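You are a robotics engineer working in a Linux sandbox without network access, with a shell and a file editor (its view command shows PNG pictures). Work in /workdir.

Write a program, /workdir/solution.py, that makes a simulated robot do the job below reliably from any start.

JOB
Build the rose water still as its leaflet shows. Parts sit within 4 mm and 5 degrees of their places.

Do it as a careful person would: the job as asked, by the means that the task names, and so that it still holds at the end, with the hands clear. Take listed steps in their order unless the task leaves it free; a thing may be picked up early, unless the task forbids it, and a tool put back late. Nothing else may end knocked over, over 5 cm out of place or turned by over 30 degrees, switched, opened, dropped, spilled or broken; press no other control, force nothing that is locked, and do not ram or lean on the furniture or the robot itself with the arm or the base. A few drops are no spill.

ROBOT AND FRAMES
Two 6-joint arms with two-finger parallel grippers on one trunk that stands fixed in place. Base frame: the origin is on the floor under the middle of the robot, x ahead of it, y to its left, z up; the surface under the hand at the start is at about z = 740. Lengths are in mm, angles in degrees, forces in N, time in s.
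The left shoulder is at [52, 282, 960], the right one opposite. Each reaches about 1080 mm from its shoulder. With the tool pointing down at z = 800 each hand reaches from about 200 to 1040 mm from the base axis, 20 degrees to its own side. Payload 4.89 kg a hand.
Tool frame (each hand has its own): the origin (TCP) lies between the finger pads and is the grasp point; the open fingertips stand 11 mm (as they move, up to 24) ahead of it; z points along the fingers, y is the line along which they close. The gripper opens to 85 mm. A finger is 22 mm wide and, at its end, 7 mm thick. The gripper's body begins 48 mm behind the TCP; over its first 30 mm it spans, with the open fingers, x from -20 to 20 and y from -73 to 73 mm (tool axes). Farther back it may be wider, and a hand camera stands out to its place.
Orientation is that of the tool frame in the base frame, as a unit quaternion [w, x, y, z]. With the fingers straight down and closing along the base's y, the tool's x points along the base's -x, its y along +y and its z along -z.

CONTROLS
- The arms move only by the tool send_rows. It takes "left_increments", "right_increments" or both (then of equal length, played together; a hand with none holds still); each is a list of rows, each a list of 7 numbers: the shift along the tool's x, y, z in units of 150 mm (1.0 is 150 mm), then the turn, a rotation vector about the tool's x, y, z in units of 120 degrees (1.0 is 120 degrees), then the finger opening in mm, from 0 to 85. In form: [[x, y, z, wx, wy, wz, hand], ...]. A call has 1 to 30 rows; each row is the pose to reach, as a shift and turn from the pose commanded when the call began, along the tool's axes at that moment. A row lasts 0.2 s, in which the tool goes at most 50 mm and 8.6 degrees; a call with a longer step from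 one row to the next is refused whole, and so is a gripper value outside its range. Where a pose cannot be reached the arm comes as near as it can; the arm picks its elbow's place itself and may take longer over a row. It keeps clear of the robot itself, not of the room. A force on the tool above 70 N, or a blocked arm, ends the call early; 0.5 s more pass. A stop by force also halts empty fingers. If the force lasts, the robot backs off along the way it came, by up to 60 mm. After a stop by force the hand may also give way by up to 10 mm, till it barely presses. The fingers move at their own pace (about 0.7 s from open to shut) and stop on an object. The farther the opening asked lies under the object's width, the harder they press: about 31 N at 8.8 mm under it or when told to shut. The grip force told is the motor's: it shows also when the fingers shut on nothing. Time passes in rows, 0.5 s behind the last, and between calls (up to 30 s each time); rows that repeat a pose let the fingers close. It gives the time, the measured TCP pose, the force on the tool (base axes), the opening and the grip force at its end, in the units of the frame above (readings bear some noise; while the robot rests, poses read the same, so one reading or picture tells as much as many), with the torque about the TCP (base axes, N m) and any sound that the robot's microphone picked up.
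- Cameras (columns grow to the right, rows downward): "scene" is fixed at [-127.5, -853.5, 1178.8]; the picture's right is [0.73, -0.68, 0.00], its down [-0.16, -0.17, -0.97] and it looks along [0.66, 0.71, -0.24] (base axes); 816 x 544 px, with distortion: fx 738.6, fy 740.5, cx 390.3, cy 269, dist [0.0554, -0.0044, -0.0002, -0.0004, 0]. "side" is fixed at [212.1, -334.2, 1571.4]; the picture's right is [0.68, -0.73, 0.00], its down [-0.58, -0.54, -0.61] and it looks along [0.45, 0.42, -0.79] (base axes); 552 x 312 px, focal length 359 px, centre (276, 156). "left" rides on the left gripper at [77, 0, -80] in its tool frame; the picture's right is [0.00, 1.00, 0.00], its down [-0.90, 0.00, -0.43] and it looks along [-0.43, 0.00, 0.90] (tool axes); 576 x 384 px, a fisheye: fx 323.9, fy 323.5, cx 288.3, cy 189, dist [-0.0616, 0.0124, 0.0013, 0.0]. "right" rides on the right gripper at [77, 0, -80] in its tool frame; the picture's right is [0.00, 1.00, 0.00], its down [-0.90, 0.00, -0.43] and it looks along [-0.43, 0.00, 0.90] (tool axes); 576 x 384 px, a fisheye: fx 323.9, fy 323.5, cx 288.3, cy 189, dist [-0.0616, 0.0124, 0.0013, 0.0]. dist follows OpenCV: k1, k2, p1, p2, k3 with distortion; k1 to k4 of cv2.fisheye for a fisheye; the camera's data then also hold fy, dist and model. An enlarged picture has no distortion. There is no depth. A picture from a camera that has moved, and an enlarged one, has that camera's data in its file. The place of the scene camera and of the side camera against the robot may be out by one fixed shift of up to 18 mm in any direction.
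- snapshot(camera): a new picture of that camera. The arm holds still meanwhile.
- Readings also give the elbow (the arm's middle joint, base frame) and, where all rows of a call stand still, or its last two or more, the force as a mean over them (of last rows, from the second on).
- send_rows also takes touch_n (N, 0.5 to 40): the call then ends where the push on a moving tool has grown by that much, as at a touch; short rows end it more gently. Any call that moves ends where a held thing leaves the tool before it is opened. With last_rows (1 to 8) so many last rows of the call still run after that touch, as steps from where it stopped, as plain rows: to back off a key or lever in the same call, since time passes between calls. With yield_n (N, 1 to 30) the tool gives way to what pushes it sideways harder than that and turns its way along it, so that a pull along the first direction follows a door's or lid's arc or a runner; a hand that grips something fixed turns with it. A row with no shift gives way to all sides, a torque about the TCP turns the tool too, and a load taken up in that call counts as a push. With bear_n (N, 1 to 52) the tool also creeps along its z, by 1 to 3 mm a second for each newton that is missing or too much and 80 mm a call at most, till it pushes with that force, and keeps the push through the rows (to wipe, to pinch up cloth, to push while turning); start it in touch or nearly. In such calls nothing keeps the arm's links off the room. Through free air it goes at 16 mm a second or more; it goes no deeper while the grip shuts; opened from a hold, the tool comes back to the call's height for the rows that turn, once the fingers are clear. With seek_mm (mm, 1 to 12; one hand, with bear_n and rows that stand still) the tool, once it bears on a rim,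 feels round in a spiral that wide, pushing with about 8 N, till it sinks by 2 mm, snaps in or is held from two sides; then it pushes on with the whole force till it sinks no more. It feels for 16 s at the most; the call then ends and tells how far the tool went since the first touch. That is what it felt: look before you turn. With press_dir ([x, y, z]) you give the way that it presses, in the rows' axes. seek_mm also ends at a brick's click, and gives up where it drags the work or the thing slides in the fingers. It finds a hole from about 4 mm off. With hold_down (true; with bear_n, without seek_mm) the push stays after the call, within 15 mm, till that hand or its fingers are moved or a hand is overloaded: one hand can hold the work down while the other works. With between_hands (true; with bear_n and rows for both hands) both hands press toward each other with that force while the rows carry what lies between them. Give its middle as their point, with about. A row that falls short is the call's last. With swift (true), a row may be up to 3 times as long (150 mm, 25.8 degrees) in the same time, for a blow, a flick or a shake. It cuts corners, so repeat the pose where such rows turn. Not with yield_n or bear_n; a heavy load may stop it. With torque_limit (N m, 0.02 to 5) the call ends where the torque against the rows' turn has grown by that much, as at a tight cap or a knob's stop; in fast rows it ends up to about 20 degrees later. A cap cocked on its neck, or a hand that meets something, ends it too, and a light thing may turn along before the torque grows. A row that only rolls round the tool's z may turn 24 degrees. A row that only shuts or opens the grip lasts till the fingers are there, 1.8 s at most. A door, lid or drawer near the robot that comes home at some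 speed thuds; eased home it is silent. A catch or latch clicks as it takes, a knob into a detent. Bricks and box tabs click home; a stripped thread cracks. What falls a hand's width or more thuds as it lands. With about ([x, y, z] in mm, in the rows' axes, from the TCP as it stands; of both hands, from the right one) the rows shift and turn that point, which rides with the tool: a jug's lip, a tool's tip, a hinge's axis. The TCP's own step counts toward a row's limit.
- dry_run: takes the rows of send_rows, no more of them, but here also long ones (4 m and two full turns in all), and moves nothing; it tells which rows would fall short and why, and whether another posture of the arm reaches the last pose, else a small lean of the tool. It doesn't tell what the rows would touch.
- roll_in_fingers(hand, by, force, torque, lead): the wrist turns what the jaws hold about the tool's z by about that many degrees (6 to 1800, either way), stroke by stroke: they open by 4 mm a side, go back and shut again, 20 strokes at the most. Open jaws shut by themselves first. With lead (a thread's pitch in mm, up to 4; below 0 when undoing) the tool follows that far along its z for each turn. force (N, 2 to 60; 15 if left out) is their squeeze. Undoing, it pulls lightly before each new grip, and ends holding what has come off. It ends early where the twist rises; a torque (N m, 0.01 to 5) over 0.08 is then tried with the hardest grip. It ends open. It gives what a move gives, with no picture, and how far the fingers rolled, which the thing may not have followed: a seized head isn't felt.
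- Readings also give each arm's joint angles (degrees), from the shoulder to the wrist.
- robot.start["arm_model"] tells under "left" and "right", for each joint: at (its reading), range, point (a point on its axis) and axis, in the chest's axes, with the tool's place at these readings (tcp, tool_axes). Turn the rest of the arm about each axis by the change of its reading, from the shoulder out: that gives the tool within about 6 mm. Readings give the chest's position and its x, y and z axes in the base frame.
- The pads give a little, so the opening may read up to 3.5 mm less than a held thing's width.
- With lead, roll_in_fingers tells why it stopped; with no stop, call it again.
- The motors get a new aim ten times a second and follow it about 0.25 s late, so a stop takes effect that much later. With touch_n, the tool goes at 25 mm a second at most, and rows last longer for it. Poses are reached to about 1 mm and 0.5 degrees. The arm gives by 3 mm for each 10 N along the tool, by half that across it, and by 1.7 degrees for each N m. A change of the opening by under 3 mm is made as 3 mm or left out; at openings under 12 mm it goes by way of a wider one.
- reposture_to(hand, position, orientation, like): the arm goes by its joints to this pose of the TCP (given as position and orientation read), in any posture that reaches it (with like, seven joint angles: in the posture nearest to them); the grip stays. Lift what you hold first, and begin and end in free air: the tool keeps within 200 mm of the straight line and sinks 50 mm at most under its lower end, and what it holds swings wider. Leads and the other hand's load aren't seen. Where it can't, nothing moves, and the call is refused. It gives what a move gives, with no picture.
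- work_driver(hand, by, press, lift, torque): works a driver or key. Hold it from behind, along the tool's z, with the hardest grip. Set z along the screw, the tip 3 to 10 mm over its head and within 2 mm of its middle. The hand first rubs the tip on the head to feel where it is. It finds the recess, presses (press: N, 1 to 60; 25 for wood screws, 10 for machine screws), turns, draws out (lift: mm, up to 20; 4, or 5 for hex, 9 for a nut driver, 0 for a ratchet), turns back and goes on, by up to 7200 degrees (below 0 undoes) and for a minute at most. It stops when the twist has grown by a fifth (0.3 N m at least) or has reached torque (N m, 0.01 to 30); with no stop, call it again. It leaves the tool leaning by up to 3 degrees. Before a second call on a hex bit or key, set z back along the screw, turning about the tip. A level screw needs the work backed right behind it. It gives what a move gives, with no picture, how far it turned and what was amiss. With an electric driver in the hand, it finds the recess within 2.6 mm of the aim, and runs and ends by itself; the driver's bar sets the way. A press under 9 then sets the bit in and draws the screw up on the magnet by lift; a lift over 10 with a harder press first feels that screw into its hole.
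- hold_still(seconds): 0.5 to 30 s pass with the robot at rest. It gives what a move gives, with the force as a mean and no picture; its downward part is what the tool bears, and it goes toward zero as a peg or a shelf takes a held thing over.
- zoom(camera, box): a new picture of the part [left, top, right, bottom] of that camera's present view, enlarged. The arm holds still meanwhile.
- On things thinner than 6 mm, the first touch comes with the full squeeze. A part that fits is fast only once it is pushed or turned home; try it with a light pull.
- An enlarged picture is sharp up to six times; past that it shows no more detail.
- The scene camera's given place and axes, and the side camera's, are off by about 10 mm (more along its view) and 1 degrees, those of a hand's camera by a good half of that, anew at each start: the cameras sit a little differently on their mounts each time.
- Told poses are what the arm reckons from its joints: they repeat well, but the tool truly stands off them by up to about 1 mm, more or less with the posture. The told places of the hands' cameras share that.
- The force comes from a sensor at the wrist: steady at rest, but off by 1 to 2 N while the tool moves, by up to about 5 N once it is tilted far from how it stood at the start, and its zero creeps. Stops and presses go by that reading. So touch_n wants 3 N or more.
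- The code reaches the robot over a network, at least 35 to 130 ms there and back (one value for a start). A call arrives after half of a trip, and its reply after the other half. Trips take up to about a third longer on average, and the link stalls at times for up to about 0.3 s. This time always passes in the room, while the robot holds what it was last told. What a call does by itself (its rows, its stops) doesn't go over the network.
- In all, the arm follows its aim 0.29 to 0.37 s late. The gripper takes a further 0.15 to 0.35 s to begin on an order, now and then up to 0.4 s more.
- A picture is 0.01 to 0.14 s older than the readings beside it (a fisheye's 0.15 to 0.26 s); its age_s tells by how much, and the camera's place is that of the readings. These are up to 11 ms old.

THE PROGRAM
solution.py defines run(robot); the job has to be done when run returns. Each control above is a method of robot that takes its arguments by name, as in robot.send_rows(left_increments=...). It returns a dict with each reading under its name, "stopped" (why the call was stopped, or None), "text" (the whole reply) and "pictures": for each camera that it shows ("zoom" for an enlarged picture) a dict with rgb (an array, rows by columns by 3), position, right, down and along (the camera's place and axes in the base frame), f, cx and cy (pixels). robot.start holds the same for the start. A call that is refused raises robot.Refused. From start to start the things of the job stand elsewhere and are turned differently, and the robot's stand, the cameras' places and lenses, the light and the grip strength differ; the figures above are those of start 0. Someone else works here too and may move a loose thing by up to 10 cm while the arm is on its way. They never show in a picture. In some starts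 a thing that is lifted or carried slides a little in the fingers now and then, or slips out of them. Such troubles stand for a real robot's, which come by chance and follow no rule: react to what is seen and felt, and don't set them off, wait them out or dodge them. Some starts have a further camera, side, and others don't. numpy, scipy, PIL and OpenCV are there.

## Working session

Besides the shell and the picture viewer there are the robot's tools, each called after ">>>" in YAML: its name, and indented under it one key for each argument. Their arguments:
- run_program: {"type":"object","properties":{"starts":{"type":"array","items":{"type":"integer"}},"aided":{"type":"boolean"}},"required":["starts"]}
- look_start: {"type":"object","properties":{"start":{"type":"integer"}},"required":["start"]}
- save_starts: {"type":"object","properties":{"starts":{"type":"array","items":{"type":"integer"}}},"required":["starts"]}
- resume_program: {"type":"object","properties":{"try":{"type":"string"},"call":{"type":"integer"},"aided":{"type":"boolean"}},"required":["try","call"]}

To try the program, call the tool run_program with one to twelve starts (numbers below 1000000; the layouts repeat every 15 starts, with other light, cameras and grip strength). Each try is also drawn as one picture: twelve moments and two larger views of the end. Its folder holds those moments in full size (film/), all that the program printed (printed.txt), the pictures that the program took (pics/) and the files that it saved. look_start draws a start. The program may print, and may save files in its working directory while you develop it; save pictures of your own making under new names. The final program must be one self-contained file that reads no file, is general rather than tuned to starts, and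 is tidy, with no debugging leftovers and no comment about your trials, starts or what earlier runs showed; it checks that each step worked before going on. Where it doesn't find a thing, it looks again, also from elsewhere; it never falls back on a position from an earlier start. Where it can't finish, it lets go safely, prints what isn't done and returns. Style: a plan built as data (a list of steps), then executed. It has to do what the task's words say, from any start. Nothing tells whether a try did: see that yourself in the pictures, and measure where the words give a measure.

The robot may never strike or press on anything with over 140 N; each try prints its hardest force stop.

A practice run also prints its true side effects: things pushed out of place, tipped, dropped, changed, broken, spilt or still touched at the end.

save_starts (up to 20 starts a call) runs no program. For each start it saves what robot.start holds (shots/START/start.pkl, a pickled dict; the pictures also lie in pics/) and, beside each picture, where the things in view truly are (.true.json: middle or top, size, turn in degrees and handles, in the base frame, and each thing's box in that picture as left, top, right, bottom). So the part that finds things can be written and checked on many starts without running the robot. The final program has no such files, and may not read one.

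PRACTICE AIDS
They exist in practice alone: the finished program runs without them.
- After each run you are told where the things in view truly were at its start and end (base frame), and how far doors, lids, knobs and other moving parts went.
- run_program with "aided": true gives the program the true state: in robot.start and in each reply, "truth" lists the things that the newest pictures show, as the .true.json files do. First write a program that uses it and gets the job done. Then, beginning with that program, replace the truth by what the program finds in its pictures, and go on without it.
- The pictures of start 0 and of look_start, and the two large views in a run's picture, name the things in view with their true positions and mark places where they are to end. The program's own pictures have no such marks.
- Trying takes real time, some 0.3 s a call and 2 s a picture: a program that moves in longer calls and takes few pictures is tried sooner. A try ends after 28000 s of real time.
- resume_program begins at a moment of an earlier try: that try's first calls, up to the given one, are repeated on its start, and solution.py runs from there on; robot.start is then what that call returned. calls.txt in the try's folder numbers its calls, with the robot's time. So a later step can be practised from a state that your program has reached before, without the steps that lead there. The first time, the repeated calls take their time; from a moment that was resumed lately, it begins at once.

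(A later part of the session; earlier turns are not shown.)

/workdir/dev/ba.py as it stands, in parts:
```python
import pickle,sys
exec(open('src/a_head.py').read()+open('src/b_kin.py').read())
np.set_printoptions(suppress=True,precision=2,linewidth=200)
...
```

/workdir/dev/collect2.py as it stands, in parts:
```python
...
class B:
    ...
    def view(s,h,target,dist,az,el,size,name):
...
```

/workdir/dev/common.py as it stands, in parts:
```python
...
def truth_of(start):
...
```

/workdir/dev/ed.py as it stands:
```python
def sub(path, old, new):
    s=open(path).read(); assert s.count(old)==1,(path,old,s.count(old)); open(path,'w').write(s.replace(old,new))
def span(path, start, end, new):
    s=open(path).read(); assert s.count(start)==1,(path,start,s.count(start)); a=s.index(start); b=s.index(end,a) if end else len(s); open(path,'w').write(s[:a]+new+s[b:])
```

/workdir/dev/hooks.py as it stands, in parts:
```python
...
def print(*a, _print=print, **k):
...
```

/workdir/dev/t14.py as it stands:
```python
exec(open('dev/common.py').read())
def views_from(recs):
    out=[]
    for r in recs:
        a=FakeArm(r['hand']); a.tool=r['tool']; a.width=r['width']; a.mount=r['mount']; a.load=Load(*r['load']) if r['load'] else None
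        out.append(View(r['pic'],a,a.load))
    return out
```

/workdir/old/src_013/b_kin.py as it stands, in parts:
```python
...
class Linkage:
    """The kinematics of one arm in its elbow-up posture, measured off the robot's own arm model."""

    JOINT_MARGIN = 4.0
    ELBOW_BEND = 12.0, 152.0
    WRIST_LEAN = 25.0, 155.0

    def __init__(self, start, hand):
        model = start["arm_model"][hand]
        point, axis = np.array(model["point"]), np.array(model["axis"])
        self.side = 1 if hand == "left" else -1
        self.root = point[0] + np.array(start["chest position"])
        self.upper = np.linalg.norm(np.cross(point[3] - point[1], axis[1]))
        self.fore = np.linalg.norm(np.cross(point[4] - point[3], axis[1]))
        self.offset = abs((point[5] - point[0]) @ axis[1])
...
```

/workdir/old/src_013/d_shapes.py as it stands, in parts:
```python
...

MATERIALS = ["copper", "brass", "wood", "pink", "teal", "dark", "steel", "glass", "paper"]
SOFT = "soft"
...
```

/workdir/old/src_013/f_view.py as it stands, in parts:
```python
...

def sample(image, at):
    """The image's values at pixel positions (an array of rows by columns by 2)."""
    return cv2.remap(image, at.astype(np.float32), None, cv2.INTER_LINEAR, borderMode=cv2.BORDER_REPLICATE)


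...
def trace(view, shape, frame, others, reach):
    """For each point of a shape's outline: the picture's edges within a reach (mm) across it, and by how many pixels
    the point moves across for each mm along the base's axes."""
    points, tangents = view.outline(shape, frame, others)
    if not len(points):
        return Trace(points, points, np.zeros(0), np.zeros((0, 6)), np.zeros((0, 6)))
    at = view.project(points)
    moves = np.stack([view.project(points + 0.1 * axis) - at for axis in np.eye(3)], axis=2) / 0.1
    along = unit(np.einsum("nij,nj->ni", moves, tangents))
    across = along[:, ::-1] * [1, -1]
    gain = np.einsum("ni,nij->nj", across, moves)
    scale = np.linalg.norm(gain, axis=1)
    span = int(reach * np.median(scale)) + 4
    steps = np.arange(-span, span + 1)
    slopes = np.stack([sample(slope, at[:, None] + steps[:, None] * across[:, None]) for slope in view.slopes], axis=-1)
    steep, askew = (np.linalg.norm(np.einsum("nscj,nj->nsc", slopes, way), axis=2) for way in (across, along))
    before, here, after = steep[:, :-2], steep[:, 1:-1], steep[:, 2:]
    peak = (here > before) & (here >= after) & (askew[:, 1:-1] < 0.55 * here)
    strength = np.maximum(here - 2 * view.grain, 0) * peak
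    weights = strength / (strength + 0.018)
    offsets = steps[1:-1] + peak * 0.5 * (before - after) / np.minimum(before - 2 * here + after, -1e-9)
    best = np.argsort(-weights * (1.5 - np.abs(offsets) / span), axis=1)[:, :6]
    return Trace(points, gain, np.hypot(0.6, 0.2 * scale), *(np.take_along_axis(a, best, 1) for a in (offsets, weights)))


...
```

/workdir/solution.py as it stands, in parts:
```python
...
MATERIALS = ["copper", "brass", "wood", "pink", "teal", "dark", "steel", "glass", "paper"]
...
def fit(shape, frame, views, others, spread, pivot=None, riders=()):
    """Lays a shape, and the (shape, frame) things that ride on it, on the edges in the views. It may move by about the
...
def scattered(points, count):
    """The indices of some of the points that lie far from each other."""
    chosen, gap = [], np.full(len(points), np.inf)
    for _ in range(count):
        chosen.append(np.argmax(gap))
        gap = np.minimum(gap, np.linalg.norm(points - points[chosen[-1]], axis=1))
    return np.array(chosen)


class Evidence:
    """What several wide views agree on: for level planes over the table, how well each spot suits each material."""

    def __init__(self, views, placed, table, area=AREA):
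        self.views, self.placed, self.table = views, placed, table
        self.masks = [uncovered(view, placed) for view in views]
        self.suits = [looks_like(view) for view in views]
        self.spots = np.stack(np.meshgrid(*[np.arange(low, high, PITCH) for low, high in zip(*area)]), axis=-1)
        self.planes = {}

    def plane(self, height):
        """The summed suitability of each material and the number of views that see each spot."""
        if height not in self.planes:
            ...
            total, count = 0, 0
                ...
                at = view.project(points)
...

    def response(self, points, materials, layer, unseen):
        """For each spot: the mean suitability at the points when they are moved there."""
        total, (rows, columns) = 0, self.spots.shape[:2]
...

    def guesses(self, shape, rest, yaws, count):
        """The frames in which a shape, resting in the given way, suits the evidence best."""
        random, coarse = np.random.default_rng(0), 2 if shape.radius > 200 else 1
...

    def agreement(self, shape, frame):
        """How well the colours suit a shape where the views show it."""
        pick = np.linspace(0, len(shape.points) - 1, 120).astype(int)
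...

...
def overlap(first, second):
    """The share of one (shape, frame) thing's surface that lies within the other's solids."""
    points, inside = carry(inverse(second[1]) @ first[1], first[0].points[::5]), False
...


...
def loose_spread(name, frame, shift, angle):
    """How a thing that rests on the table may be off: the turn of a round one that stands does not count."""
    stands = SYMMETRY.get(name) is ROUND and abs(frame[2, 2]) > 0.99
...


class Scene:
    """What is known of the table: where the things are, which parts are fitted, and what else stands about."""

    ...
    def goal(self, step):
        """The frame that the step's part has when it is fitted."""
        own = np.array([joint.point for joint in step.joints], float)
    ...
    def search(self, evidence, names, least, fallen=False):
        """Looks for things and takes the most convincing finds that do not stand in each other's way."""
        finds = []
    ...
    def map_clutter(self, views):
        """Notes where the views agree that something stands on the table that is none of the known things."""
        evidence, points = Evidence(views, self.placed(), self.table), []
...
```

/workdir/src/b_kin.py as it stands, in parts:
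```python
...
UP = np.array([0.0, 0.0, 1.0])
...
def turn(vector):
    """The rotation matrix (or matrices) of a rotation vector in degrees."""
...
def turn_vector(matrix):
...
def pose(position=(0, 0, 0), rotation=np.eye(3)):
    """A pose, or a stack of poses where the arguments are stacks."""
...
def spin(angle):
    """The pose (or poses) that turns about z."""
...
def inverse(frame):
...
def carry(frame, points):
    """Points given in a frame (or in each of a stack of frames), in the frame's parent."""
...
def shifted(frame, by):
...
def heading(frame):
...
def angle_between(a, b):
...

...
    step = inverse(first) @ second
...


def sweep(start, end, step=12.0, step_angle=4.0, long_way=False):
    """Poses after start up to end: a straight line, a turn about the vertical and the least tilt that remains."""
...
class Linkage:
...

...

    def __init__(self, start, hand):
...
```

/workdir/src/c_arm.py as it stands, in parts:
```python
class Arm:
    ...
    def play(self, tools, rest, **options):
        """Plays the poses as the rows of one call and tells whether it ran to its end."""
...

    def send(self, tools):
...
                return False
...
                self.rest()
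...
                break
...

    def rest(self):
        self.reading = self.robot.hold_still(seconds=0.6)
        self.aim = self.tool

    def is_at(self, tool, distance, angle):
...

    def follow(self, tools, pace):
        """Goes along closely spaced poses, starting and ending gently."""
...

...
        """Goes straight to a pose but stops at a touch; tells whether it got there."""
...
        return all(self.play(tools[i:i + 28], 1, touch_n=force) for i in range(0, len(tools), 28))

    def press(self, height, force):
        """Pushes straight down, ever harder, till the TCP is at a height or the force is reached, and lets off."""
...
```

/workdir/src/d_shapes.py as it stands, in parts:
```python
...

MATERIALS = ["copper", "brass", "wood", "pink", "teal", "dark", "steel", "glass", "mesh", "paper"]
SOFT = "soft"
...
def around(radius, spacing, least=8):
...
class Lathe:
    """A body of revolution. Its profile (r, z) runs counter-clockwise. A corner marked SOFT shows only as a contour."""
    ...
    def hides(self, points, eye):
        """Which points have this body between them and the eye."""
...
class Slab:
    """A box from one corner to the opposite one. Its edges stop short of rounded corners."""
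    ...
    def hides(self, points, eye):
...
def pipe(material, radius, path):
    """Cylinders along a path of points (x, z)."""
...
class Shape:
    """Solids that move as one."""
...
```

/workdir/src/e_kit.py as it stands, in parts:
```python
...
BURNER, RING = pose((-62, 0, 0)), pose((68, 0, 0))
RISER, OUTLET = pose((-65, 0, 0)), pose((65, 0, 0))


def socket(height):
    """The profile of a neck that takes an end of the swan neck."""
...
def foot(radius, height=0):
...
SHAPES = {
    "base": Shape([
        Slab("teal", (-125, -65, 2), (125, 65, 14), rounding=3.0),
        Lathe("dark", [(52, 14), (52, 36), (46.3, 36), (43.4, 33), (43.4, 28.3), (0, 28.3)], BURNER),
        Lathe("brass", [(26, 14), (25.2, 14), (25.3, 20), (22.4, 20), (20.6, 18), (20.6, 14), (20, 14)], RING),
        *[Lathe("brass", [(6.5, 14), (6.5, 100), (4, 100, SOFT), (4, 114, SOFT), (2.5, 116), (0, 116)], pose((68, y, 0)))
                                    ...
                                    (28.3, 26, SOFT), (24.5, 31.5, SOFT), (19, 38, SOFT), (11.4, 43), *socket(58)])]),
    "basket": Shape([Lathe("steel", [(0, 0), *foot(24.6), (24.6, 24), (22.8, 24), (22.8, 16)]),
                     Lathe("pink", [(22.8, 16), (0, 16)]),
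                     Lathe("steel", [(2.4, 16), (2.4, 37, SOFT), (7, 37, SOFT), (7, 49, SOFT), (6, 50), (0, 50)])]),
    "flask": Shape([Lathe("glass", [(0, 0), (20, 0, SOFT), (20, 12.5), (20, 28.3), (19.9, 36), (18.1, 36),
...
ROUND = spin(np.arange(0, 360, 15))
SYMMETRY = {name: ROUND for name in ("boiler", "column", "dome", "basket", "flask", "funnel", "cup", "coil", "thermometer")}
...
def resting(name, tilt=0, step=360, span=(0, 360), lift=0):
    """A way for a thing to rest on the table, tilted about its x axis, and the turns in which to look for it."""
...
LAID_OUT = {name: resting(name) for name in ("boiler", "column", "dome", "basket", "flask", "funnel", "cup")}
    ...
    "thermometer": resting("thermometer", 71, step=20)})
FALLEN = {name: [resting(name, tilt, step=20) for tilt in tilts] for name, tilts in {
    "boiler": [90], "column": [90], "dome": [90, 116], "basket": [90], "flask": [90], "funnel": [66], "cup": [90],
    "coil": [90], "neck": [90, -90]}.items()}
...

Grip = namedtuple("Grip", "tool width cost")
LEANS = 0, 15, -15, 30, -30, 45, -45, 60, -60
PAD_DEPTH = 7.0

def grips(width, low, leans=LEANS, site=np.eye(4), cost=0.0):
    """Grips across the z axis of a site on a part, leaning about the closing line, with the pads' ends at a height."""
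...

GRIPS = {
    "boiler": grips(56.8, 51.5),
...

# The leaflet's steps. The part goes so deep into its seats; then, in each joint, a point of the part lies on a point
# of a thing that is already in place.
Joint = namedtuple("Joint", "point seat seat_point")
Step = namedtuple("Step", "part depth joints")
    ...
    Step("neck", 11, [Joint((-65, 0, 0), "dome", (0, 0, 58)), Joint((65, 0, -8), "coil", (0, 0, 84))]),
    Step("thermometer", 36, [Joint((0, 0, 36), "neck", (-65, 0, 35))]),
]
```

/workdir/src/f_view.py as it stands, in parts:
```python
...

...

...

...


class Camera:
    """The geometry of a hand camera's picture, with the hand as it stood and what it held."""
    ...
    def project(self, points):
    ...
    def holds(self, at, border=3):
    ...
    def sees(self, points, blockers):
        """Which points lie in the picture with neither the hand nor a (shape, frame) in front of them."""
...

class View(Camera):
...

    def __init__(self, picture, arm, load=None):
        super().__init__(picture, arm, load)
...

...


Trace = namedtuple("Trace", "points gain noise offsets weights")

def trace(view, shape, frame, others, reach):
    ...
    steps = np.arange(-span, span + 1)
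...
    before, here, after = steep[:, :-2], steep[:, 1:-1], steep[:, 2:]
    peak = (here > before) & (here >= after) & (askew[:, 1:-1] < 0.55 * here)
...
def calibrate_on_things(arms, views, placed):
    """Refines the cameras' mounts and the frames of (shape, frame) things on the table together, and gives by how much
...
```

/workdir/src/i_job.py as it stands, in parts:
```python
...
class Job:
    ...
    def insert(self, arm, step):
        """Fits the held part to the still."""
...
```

```bash
cd /workdir && mkdir -p old && cp -r src old/src_013 && cp dev/hooks.py old/hooks_013.py && python3 - <<'E'
exec(open('dev/ed.py').read())
# ---- kinematics
sub('src/b_kin.py','''    JOINT_MARGIN = 4.0
    ELBOW_BEND = 12.0, 152.0
    WRIST_LEAN = 25.0, 155.0
''','''    JOINT_MARGIN = 2.0
    ELBOW_BEND = 8.0, 152.0
    WRIST_LEAN = 22.0, 158.0
''')
# ---- arm
span('src/c_arm.py','    def send(self, tools):','    def is_at(','''    def send(self, tools):
        """Plays the poses in free air, makes up a small miss, and tells whether the hand got to the last of them."""
        goal = tools[-1]
        for _ in range(2):
            if not self.play(tools, 2):
                return False
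            if not self.is_at(goal, 1.2, 0.7):
                self.rest()
            if self.is_at(goal, 2.0, 1.0) or not self.is_at(goal, 15.0, 5.0):
                break
            tools = sweep(self.aim, goal, 5.0, 2.0)
        return self.is_at(goal, 3.5, 1.5)

    def rest(self):
        self.reading = self.robot.hold_still(seconds=0.6)
        self.aim = self.tool

''')
span('src/c_arm.py','    def is_at(','    def follow(','''    def is_at(self, tool, distance, angle):
        return near(tool, self.tool, distance, angle)

''')
span('src/c_arm.py','    def feel(','    def press(','''    def feel(self, tool, step=4.0, force=4.0, start=None):
        """Goes straight to a pose but stops at a touch; tells whether it got there."""
        tools = sweep(self.aim if start is None else start, tool, step, 2.0)
        return all(self.play(tools[i:i + 28], 1, touch_n=force) for i in range(0, len(tools), 28))

''')
sub('src/b_kin.py','''def sweep(start,''','''def near(first, second, distance, angle):
    """Whether two poses are within a distance and an angle of each other."""
    step = inverse(first) @ second
    return np.linalg.norm(step[:3, 3]) < distance and np.linalg.norm(turn_vector(step[:3, :3])) < angle


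def sweep(start,''')
# ---- views
span('src/f_view.py','def sample(image, at):','class Camera:','''class Packed:
    """An image with values from -limit to limit, kept in whole numbers to save memory."""

    def __init__(self, image, limit=1.0, kind=np.uint8):
        self.zero = np.iinfo(kind).max // 2
        self.scale = np.float32(limit / self.zero)
        self.image = (np.clip(image, -limit, limit) / self.scale + self.zero + 0.5).astype(kind)

    def at(self, pixels):
        """The values at pixel positions (an array of rows by columns by 2)."""
        values = cv2.remap(self.image, pixels.astype(np.float32), None, cv2.INTER_LINEAR, None, cv2.BORDER_REPLICATE)
        return (values.astype(np.float32) - self.zero) * self.scale


''')
span('src/f_view.py','class View(Camera):','Trace = namedtuple','''class View(Camera):
    """A picture, kept as the slopes of its brightness."""

    def __init__(self, picture, arm, load=None):
        super().__init__(picture, arm, load)
        light = cv2.GaussianBlur(np.asarray(picture["rgb"], np.float32), (0, 0), 0.8)
        level = cv2.GaussianBlur(light.mean(axis=2), (0, 0), 8)[..., None] + 30
        slopes = np.dstack([cv2.Scharr(light, -1, dx, 1 - dx, scale=1 / 32) / level for dx in (1, 0)])
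        steepness = np.linalg.norm(slopes, axis=2)
        self.slopes, self.grain = Packed(slopes, 4.0, np.uint16), float(np.percentile(steepness, 35))
        self.study(light, steepness)

    def study(self, light, steepness):
        """Keeps what else is wanted of the picture."""


''')
sub('src/f_view.py','''    slopes = np.stack([sample(slope, at[:, None] + steps[:, None] * across[:, None]) for slope in view.slopes], axis=-1)
    steep, askew = (np.linalg.norm(np.einsum("nscj,nj->nsc", slopes, way), axis=2) for way in (across, along))
''','''    slopes = view.slopes.at(at[:, None] + steps[:, None] * across[:, None]).reshape(len(at), len(steps), 2, 3)
    steep, askew = (np.linalg.norm(np.einsum("nsjc,nj->nsc", slopes, way), axis=2) for way in (across, along))
''')
sub('src/d_shapes.py','"dark", "steel", "glass", "paper"]','"dark", "steel", "glass", "mesh", "paper"]')
E
grep -n "near\b" src/*.py | grep -v "def near" | cut -c1-140
```

```text
src/c_arm.py:56:        return near(tool, self.tool, distance, angle)
src/d_shapes.py:110:        near, far = (-self.half - points) / ray, (self.half - points) / ray
src/d_shapes.py:111:        return np.maximum(np.minimum(near, far).max(axis=1), 0) < np.minimum(np.maximum(near, far).min(axis=1), 1)
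src/f_view.py:147:        near = closeness(found, lever @ step, slack)
src/f_view.py:148:        share = near / (near.sum(axis=1, keepdims=True) + 0.08)
src/g_find.py:184:            near = [view for view, _ in evidence.nearest(frame, 4)]
src/g_find.py:185:            if len(near) > 2:
src/g_find.py:186:                found = fit(shape, frame, near, self.placed(name), loose_spread(name, frame, 2, 2))
src/h_plan.py:33:            near = size & (centres[..., 2] - radii < self.tree.maxes[2] + BEST_ROOM)
src/h_plan.py:34:            if near.any():
src/h_plan.py:35:                far = self.tree.query(centres[near], distance_upper_bound=radii[near].max() + BEST_ROOM)[0]
src/h_plan.py:36:                gaps[near] = np.minimum(gaps[near], far - radii[near])
src/i_job.py:111:    def look_around(self, name, near):
src/i_job.py:114:        arms = [arm for arm in self.arms if arm.load] or sorted(self.arms, key=lambda arm: -arm.linkage.side * near[1])
src/i_job.py:158:        """The pose near the hover from which the camera sees most of the step's seats."""
```

```bash
cd /workdir && sed -i 's/^def near(first/def alike(first/' src/b_kin.py && sed -i 's/return near(tool, self.tool/return alike(tool, self.tool/' src/c_arm.py && cat > src/g_find.py <<'E'


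# ---------------------------------------------------------------------------------------------------- finding things

TABLE = 740.0
AREA = (300.0, -650.0), (1250.0, 750.0)
PITCH = 5.0

# Hue, its tolerance and the least saturation of the coloured materials, against the table's grey.
HUES = {"copper": (324, 14, 0.3), "brass": (283, 16, 0.3), "wood": (306, 8, 0.22), "pink": (18, 18, 0.25),
        "teal": (178, 45, 0.1)}


def ramp(value, low, high):
    return np.clip((value - low) / (high - low), 0, 1)


def blurred(image, sigma):
    return cv2.GaussianBlur(image, (0, 0), sigma)


class Wide(View):
    """A picture of much of the table. Its suits tell, from 0 to 1, how well each pixel suits each material."""

    def study(self, light, steepness):
        light = np.log(light + 8)
        spots = np.stack(np.meshgrid(*np.linspace(*AREA, 50).T, TABLE), axis=-1).reshape(-1, 3)
        columns, rows = self.project(spots[self.sees(spots, [])]).astype(int).T
        light -= np.median(light[rows, columns] if len(rows) > 20 else light.reshape(-1, 3), axis=0)
        red, blue, bright = light[..., 0] - light[..., 1], light[..., 2] - light[..., 1], light.mean(axis=2)
        hue, saturation = np.degrees(np.arctan2(blue, red)), np.hypot(red, blue)
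        suits = {name: ramp(np.abs((hue - middle + 180) % 360 - 180), 1.5 * width, 0.7 * width) *
                 ramp(saturation, 0.5 * least, 1.2 * least) for name, (middle, width, least) in HUES.items()}
        grey, edgy = ramp(saturation, 0.35, 0.18), ramp(steepness - 2.5 * self.grain, 0.008, 0.06)
        bold = np.maximum(1 - grey, ramp(bright, -0.6, -0.8)) * (1 - suits["teal"])
        plain = 1 - cv2.dilate(cv2.morphologyEx(bold, cv2.MORPH_OPEN, np.ones((7, 7))), np.ones((11, 11)))
        suits["wood"] *= ramp(saturation, 0.8, 0.6)
        suits["dark"] = grey * ramp(bright, -0.4, -0.75)
        suits["steel"] = suits["glass"] = ramp(blurred(edgy * plain, 1.5), 0.05, 0.6)
        suits["mesh"] = grey * (0.6 + 0.4 * suits["steel"])
        suits["paper"] = (blurred(bright, 3) - blurred(bright, 10)) / 0.08
        self.suits = Packed(np.dstack([suits[name] for name in MATERIALS]))

    def uncovered(self, placed):
        """A mask of the pixels that show neither the hand nor one of the (shape, frame) things, but for the plate."""
        mask = np.ones(self.size[::-1], np.float32)
        for shape, frame in [*self.own, *placed]:
            for solid, hull in zip(shape.solids, shape.hulls):
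                at = self.project(carry(frame, hull))
                if solid is not PLATE and self.holds(at).any():
                    cv2.fillConvexPoly(mask, cv2.convexHull(at[at[:, 0] > -1000].astype(np.int32)), 0)
        return Packed(cv2.erode(mask, np.ones((7, 7)), borderValue=0))


def nearest(views, frame):
    """The few nearest views that have the frame's origin in the picture."""
    showing = [view for view in views if view.sees(frame[None, :3, 3], [])[0]]
    return sorted(showing, key=lambda view: np.linalg.norm(view.eye - frame[:3, 3]))[:4]


def scattered(points, count):
    """The indices of some of the points that lie far from each other."""
    chosen, gap = [], np.full(len(points), np.inf)
    for _ in range(count):
        chosen.append(np.argmax(gap))
        gap = np.minimum(gap, np.linalg.norm(points - points[chosen[-1]], axis=1))
    return np.array(chosen)


class Evidence:
    """What several wide views agree on: for level planes over the table, how well each spot suits each material."""

    def __init__(self, views, placed, table, area=AREA):
        self.views, self.placed, self.table = views, placed, table
        self.masks = [view.uncovered(placed) for view in views]
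        self.spots = np.stack(np.meshgrid(*[np.arange(low, high, PITCH) for low, high in zip(*area)]), axis=-1)
        self.planes = {}

    def plane(self, height):
        """The summed suitability of each material and the number of views that see each spot."""
        if height not in self.planes:
            points = np.insert(self.spots, 2, self.table + height, axis=2)
            total, count = 0, 0
            for view, mask in zip(self.views, self.masks):
                at = view.project(points)
                seen = mask.at(at)
                total, count = total + view.suits.at(at) * seen[..., None], count + seen
            self.planes[height] = np.abs(np.moveaxis(total, 2, 0)).astype(np.float16, order="C"), count
        return self.planes[height]

    def response(self, points, materials, layer, unseen):
        """For each spot: the mean suitability at the points when they are moved there."""
        total = 0
        for (x, y, z), material in zip(points, materials):
            suits, count = self.plane(max(round(z / layer), 1) * layer)
            mean = (suits[material].astype(np.float32) + 0.7 * unseen) / (count + 0.7)
            move = np.array([[1, 0, -round(x / PITCH)], [0, 1, -round(y / PITCH)]], np.float32)
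            total = total + cv2.warpAffine(mean, move, mean.shape[::-1], flags=cv2.INTER_NEAREST)
        return total / len(points)

    def guesses(self, shape, rest):
        """The frames in which a shape, resting in the given way, suits the evidence best."""
        random, coarse = np.random.default_rng(0), 2 if shape.radius > 200 else 1
        covered = shape.hides(shape.points + 0.5 * shape.normals, carry(inverse(rest.frame), [1e4 * UP])[0])
        tops = np.flatnonzero((shape.normals @ rest.frame[2, :3] > 0.3) & ~covered)
        middle = carry(rest.frame, shape.points[tops]).mean(axis=0) * [1, 1, 0]
        on = carry(rest.frame, shape.points[tops]) - middle
        off = random.choice(on, 2000) + 13 * coarse * random.choice(around(1, 1, 32), 2000)
        off = off[cKDTree(on[:, :2]).query(off[:, :2])[0] > 9 * coarse]
        some, off = scattered(on, 24 * coarse ** 2), off[scattered(off, 20 * coarse)]
        own, main = shape.materials[tops][some], [np.bincount(shape.materials[tops]).argmax()] * len(off)
        scores = np.array([self.response(carry(spin(yaw), on[some]), own, 8 * coarse, 0.0) -
                           0.7 * self.response(carry(spin(yaw), off), main, 8 * coarse, 0.7) for yaw in rest.yaws])
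        peaks = np.argwhere((scores > 0.05) & (scores == ndimage.maximum_filter(scores, (3, 5, 5), mode="wrap")))
        frames = []
        for k, row, column in peaks[np.argsort(-scores[tuple(peaks.T)])][:200]:
            frame = pose([*self.spots[row, column], self.table]) @ spin(rest.yaws[k]) @ pose(-middle) @ rest.frame
            if len(frames) < 10 and sum(apart(shape, frame, other) < 40 for other in frames) < 4:
                frames.append(frame)
        return frames

    def agreement(self, shape, frame):
        """How well the colours suit a shape where the views show it."""
        pick = np.linspace(0, len(shape.points) - 1, 120).astype(int)
        points, values = carry(frame, shape.points[pick] + 0.5 * shape.normals[pick]), []
        for view in nearest(self.views, frame):
            seen = view.sees(points, [(shape, frame), *self.placed])
            values.extend(view.suits.at(view.project(points)[None])[0, np.arange(120), shape.materials[pick]][seen])
        return np.mean(np.abs(values)) if values else 0.0


def apart(shape, first, second):
    """How far a shape's middle is from one frame to another."""
    return np.linalg.norm(carry(first, [shape.middle]) - carry(second, [shape.middle]))


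def overlap(first, second):
    """The share of one (shape, frame) thing's surface that lies within the other's solids."""
    points, inside = carry(inverse(second[1]) @ first[1], first[0].points[::5]), False
    for solid, hull in zip(second[0].solids, second[0].hulls):
        local, corners = carry(inverse(solid.frame), points), carry(inverse(solid.frame), hull)
        inside = inside | np.all((local > corners.min(axis=0) - 1) & (local < corners.max(axis=0) + 1), axis=1)
    return np.mean(inside)


def loose_spread(name, frame, shift, angle):
    """How a thing that rests on the table may be off: the turn of a round one that stands does not count."""
    stands = SYMMETRY.get(name) is ROUND and abs(frame[2, 2]) > 0.99
    return shift, shift, 0, 0, 0, 0 if stands else angle


Find = namedtuple("Find", "quality name frame")


class Scene:
    """What is known of the table: where the things are, which parts are fitted, and what else stands about."""

    def __init__(self):
        self.table = TABLE
        self.frames, self.last_seen = {}, {}
        self.fitted = []
        self.clutter = np.zeros((0, 3))
        self.doubt = 0.0

    def placed(self, without=None):
        """The (shape, frame) of the known things but one. With the base, the fitted parts are left out too."""
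        left_out = [without, *(self.fitted if without == "base" else [])]
        return [(SHAPES[name], frame) for name, frame in self.frames.items() if name not in left_out]

    def riders(self):
        return [(SHAPES[name], self.frames[name]) for name in self.fitted]

    def goal(self, step):
        """The frame that the step's part has when it is fitted."""
        own = np.array([joint.point for joint in step.joints], float)
        seats = np.array([carry(self.frames[joint.seat], [joint.seat_point])[0] for joint in step.joints])
        yaws = [np.degrees(np.arctan2(*(ends[-1] - ends[0])[1::-1])) for ends in (seats, own)]
        return pose(seats.mean(axis=0)) @ spin(yaws[0] - yaws[1]) @ pose(-own.mean(axis=0))

    def put(self, name, frame):
        """Notes where a thing is. The fitted parts go along with the base."""
        for rider in self.fitted if name == "base" else []:
            self.frames[rider] = frame @ inverse(self.frames[name]) @ self.frames[rider]
        self.frames[name] = frame

    def forget(self, name):
        self.last_seen[name] = self.frames.pop(name)
        self.fitted = [other for other in self.fitted if other != name]

    def has_room(self, name, frame):
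        thing = SHAPES[name], frame
        return all(max(overlap(thing, other), overlap(other, thing)) < 0.35 for other in self.placed(name))

    def guesses(self, evidence, name):
        """Frames in which a thing may be, each with how far it may be off. A part that was lost may lie anyhow."""
        shape, lost = SHAPES[name], name in FALLEN and name in self.last_seen
        for rest in [LAID_OUT[name], *(FALLEN[name] if lost else [])]:
            for frame in evidence.guesses(shape, rest):
                if lost:
                    middle = carry(inverse(self.frames["base"]) @ frame, [shape.middle])[0]
                    frame = shifted(frame, np.all(np.abs(middle[:2]) < PLATE.half[:2]) * PLATE_TOP * UP)
                yield frame, loose_spread(name, frame, 3 + shape.radius / 35, 0.45 * np.ptp(rest.yaws[:2]))

    def finds(self, evidence, names):
        """Where things may be, going by their colours and edges, the most convincing find first."""
        finds = []
        for name in names:
            for guess, spread in self.guesses(evidence, name):
                views = nearest(evidence.views, guess)
                if len(views) > 1 and self.has_room(name, guess):
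                    frame, support, _ = fit(SHAPES[name], guess, views, self.placed(name), spread)
                    finds.append(Find(support * min(evidence.agreement(SHAPES[name], frame) / 0.65, 1), name, frame))
        return sorted(finds, key=lambda find: -find.quality)

    def search(self, views, names, least):
        """Looks for things and takes the most convincing finds that do not stand in each other's way."""
        evidence = Evidence(views, [], self.table)
        for quality, name, frame in self.finds(evidence, [name for name in names if name not in self.frames]):
            if quality > least and name not in self.frames and self.has_room(name, frame):
                self.put(name, frame)

    def calibrate(self, arms, views):
        names = [name for name in self.frames if name != "leaflet"]
        placed, rise = calibrate_on_things(arms, views, [(SHAPES[name], self.frames[name]) for name in names])
        self.table += rise
        self.frames = {name: shifted(frame, rise * UP) for name, frame in self.frames.items()}
        self.frames.update({name: frame for name, (_, frame) in zip(names, placed)})

    def add_stand(self, views, part):
        """Adds the block or rest under a part, if the part is laid out on one."""
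        name, seat, yaws = STANDS[part]
        if part in self.frames and self.frames[part][2, 2] > 0.99:
            guesses = self.frames[part] @ spin(np.array(yaws)) @ pose(-np.array(seat))
            views, spread = nearest(views, guesses[0]), (1, 1, 0, 0, 0, 6 * (len(yaws) > 1))
            if views and abs(guesses[0][2, 3] - self.table) < 4:
                fits = [fit(SHAPES[name], guess, views, self.placed(name), spread) for guess in guesses]
                self.put(name, max(fits, key=lambda found: found.support).frame)

    def map_clutter(self, views):
        """Notes where the views agree that something stands on the table that is none of the known things."""
        evidence, solid, points = Evidence(views, self.placed(), self.table), True, []
        for height in range(16, 90, 12):
            suits, count = evidence.plane(height)
            solid = solid & (count > 1.5) & (suits[:MATERIALS.index("glass")].sum(axis=0) > 0.7 * count)
            solid = ndimage.binary_opening(solid, np.ones((2, 2)))
            points.append(np.insert(evidence.spots[solid], 2, self.table + height, axis=1))
        self.clutter = np.vstack(points)
        self.clear_clutter()

    def clear_clutter(self):
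        """Drops the clutter that the known things account for."""
        known = np.vstack([carry(frame, shape.points) for shape, frame in self.placed()] + [UP])
        self.clutter = self.clutter[cKDTree(known[:, :2]).query(self.clutter[:, :2], distance_upper_bound=40)[0] > 30]
E
python3 - <<'E'
exec(open('dev/ed.py').read())
sub('src/e_kit.py','''RISER, OUTLET = pose((-65, 0, 0)), pose((65, 0, 0))
''','''RISER, OUTLET = pose((-65, 0, 0)), pose((65, 0, 0))
PLATE_TOP = 14
PLATE = Slab("teal", (-125, -65, 2), (125, 65, PLATE_TOP), rounding=3.0)
''')
sub('src/e_kit.py','''        Slab("teal", (-125, -65, 2), (125, 65, 14), rounding=3.0),
''','''        PLATE,
''')
sub('src/e_kit.py','''    "basket": Shape([Lathe("steel", [(0, 0), *foot(24.6)''','''    "basket": Shape([Lathe("mesh", [(0, 0), *foot(24.6)''')
sub('src/e_kit.py','''Lathe("steel", [(2.4, 16)''','''Lathe("mesh", [(2.4, 16)''')
span('src/e_kit.py','FALLEN = {name:','Grip = namedtuple','''FALLEN = {name: [resting(name, tilt, step=360 if tilt == 180 else 20) for tilt in tilts] for name, tilts in {
    "boiler": [90], "column": [90, 180], "dome": [90, 116], "basket": [90], "flask": [90], "funnel": [66, 180],
    "cup": [90, 180], "coil": [90], "neck": [90, -90], "thermometer": [180]}.items()}
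FALLEN["shelf"] = [resting("shelf", step=10, span=(0, 180))]

# What some parts are laid out on: the stand, where the part sits on it, and how the stand may be turned under it.
STANDS = {"neck": ("neck block", (-15, 0, 50), [0]), "shelf": ("shelf rest", (0, 0, 12), [0]),
          "coil": ("coil block", (-28, 0, 22), range(0, 360, 15))}

''')
span('src/e_kit.py','LEANS = 0, 15','PAD_DEPTH = 7.0','''LEANS = 0, 15, -15, 30, -30, 45, -45, 60, -60, 75, -75, 90
''')
span('src/e_kit.py','GRIPS = {','# The leaflet\'s steps.','''def foot_grips(width, low, height):
    """Grips that take a part of this height when it stands on its head."""
    return grips(width, low, (45, -45, 60, -60), pose(height * UP, turn([180, 0, 0])))


def pipe_grips(x, z, slope, about, leans, cost):
    """Grips from all round on a spot of the swan neck's pipe. Those from the side may be shallow."""
    ways = [(roll, -10) for roll in range(-90, 91, 15)] + [(roll, -4.5) for roll in (-90, -75, 75, 90)]
    return [grip for roll, low in ways for grip in
            grips(11.4, low, leans, pose((x, 0, z), turn([0, -slope, 0]) @ turn([roll, 0, 0])) @ spin(about),
                  cost + abs(roll) / 60 + (low + 10) / 8)]


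GRIPS = {
    "boiler": grips(56.8, 51.5),
    "column": grips(56.8, 26) + foot_grips(56.8, 20, 48),
    "dome": grips(22.8, 44.5),
    "basket": grips(14.0, 37.5),
    "flask": grips(20.8, 45.5),
    "funnel": grips(34.0, 17) + foot_grips(14.2, 19, 30),
    "shelf": grips(54.0, -4, LEANS[:9], spin(90)) + grips(54.0, 2.5, LEANS[:9], spin(90), cost=1.0),
    "cup": grips(56.8, 32) + foot_grips(56.8, 28, 56),
    "coil": grips(22.8, 68.5),
    "neck": (pipe_grips(-5, 27.5, 0, 0, LEANS[:5], 0) + pipe_grips(-5, 27.5, 0, 180, LEANS[:5], 0) +
             pipe_grips(-28, 24.1, 9, 0, (20, 35), 1) + pipe_grips(30, 25.2, -5.7, 180, (20, 35), 1)),
    "thermometer": (grips(32.0, 36, (40, 50, 60, 70)) + grips(32.0, 36, (-40, -55, -70), cost=2.0) +
                    foot_grips(32.0, 2.5, 52)),
}

''')
sub('src/e_kit.py','Step("thermometer", 36, [Joint((0, 0, 36),','Step("thermometer", 34, [Joint((0, 0, 34),')
E
cat > dev/t20.py <<'E'
# offline survey check: quality of the true find and of the best false one
exec(open('dev/t14.py').read())
import resource
for s in map(int,sys.argv[1:]):
    d=pickle.load(open(f'data/survey{s}.pkl','rb')); views=views_from(d['views']); T=truth_of(s); T['leaflet']=d['scene']['frames']['leaflet']
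    sc=Scene(); sc.table=d['scene']['table']; sc.frames['base']=d['scene']['frames']['base']
    F=sc.finds(Evidence(views,[],sc.table),list(LAID_OUT)); out=[]
    for n in LAID_OUT:
        if n not in T: T[n]=d['scene']['frames'][n]
        ok=lambda f: apart(SHAPES[n],f.frame,T[n])<8 and (SYMMETRY.get(n) is ROUND and angle_between(f.frame[:3,2],T[n][:3,2])<15 or abs(np.cos(np.radians(heading(f.frame)-heading(T[n])))if n=='shelf' else max(np.cos(np.radians(heading(f.frame)-heading(T[n]))),0))>.97)
        out.append('%s %2.0f/%2.0f'%(n[:3],100*max([f.quality for f in F if f.name==n and ok(f)]+[0]),100*max([f.quality for f in F if f.name==n and not ok(f)]+[0])))
    print('%2d'%s,' '.join(out),'%.0fMB'%(resource.getrusage(resource.RUSAGE_SELF).ru_maxrss/1024),flush=True)
E
sed -i 's/out.append(View(r\[.pic.\],a,a.load))/out.append((Wide if r["pic"].get("model")=="fisheye" else View)(r["pic"],a,a.load)); out[-1].rgb=r["pic"]["rgb"]/' dev/t14.py; sed -i 's/Load(\*r\[.load.\])/Load(*r["load"][:2],None)/' dev/t14.py
export OMP_NUM_THREADS=1; (python3 dev/t20.py 0 2 4 5 6 8 9 11 > /tmp/a.txt 2>&1 &) ; python3 dev/t20.py 15 18 19 20 22 25 27 28 32; cat /tmp/a.txt
```

```text
15 boi 55/13 col 49/24 dom 60/16 bas 47/16 fla 28/12 fun 37/26 cup 51/ 3 bas 54/14 lea 39/27 nec 49/26 coi 45/ 9 she 67/ 6 the 34/23 241MB
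18 boi 57/10 col 43/25 dom 60/26 bas 57/16 fla 35/15 fun 48/26 cup 52/ 2 bas 53/15 lea 38/26 nec 52/18 coi 43/12 she 62/ 6 the 42/14 320MB
19 boi 48/10 col 40/22 dom 47/20 bas 38/15 fla 29/14 fun 41/21 cup 44/ 5 bas 49/21 lea 31/19 nec 52/20 coi 44/ 8 she 58/ 7 the 39/28 331MB
20 boi 50/ 8 col 48/25 dom 56/25 bas 47/19 fla 38/20 fun 38/23 cup 54/ 4 bas 50/12 lea 41/26 nec 53/30 coi 46/ 9 she 61/ 9 the 47/24 331MB
22 boi 56/ 9 col 47/26 dom 56/17 bas 42/19 fla 36/14 fun 41/24 cup 49/ 3 bas 50/21 lea 38/25 nec 51/25 coi 36/11 she 63/ 4 the 33/17 331MB
25 boi 48/ 7 col 40/25 dom 56/24 bas 46/17 fla 26/17 fun 39/23 cup 51/ 3 bas 56/ 9 lea 40/28 nec 50/25 coi 48/ 9 she 63/10 the 43/24 331MB
27 boi 53/12 col 43/27 dom 53/21 bas 43/22 fla 35/14 fun 44/23 cup 48/ 2 bas 51/18 lea 39/26 nec 49/22 coi 44/11 she 55/18 the 31/17 331MB
28 boi 42/12 col 37/22 dom 40/23 bas 38/14 fla 32/14 fun 35/24 cup 50/ 1 bas 47/20 lea 34/18 nec 44/19 coi 38/10 she 57/ 6 the 40/17 334MB
32 boi 48/ 8 col 39/22 dom 52/25 bas 40/22 fla 34/13 fun 41/24 cup 48/ 3 bas 54/24 lea 36/26 nec 40/16 coi 40/ 9 she 59/12 the 39/20 334MB
 0 boi 45/12 col 44/22 dom 52/25 bas 40/17 fla 26/13 fun 37/25 cup 51/ 2 bas 51/14 lea 35/18 nec 42/24 coi 44/ 9 she 67/ 3 the 37/24 241MB
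 2 boi 49/ 9 col 43/23 dom 52/26 bas 42/21 fla 31/14 fun 38/24 cup 43/ 3 bas 56/25 lea 33/22 nec 50/24 coi 46/10 she 62/10 the 35/21 318MB
 4 boi 49/ 9 col 46/22 dom 55/23 bas 46/17 fla 33/14 fun 39/23 cup 57/ 2 bas 54/10 lea 38/25 nec 48/16 coi 50/ 9 she 70/20 the 41/22 329MB
 5 boi 48/ 7 col 38/26 dom 47/23 bas 41/18 fla 37/15 fun 38/26 cup 52/ 3 bas 48/12 lea 41/25 nec 40/18 coi 46/ 8 she 59/ 8 the 37/22 329MB
 6 boi 38/ 5 col 37/25 dom 49/20 bas 38/20 fla 31/15 fun 40/25 cup 41/ 7 bas 49/23 lea 32/22 nec 45/21 coi 40/10 she 59/ 9 the 36/22 339MB
 8 boi 49/11 col 38/21 dom 43/26 bas 43/19 fla 30/17 fun 29/24 cup 44/ 2 bas 46/18 lea 34/21 nec 42/23 coi 42/ 9 she 54/13 the 33/19 339MB
 9 boi 49/ 9 col 36/23 dom 55/23 bas 48/16 fla 31/14 fun 43/23 cup 46/ 3 bas 47/21 lea 39/26 nec 45/24 coi 40/ 9 she 47/12 the 40/22 339MB
11 boi 56/11 col 47/25 dom 61/25 bas 48/17 fla 33/13 fun 37/26 cup 56/ 2 bas 54/22 lea 40/25 nec 53/30 coi 42/ 9 she 57/ 7 the 41/25 339MB
```

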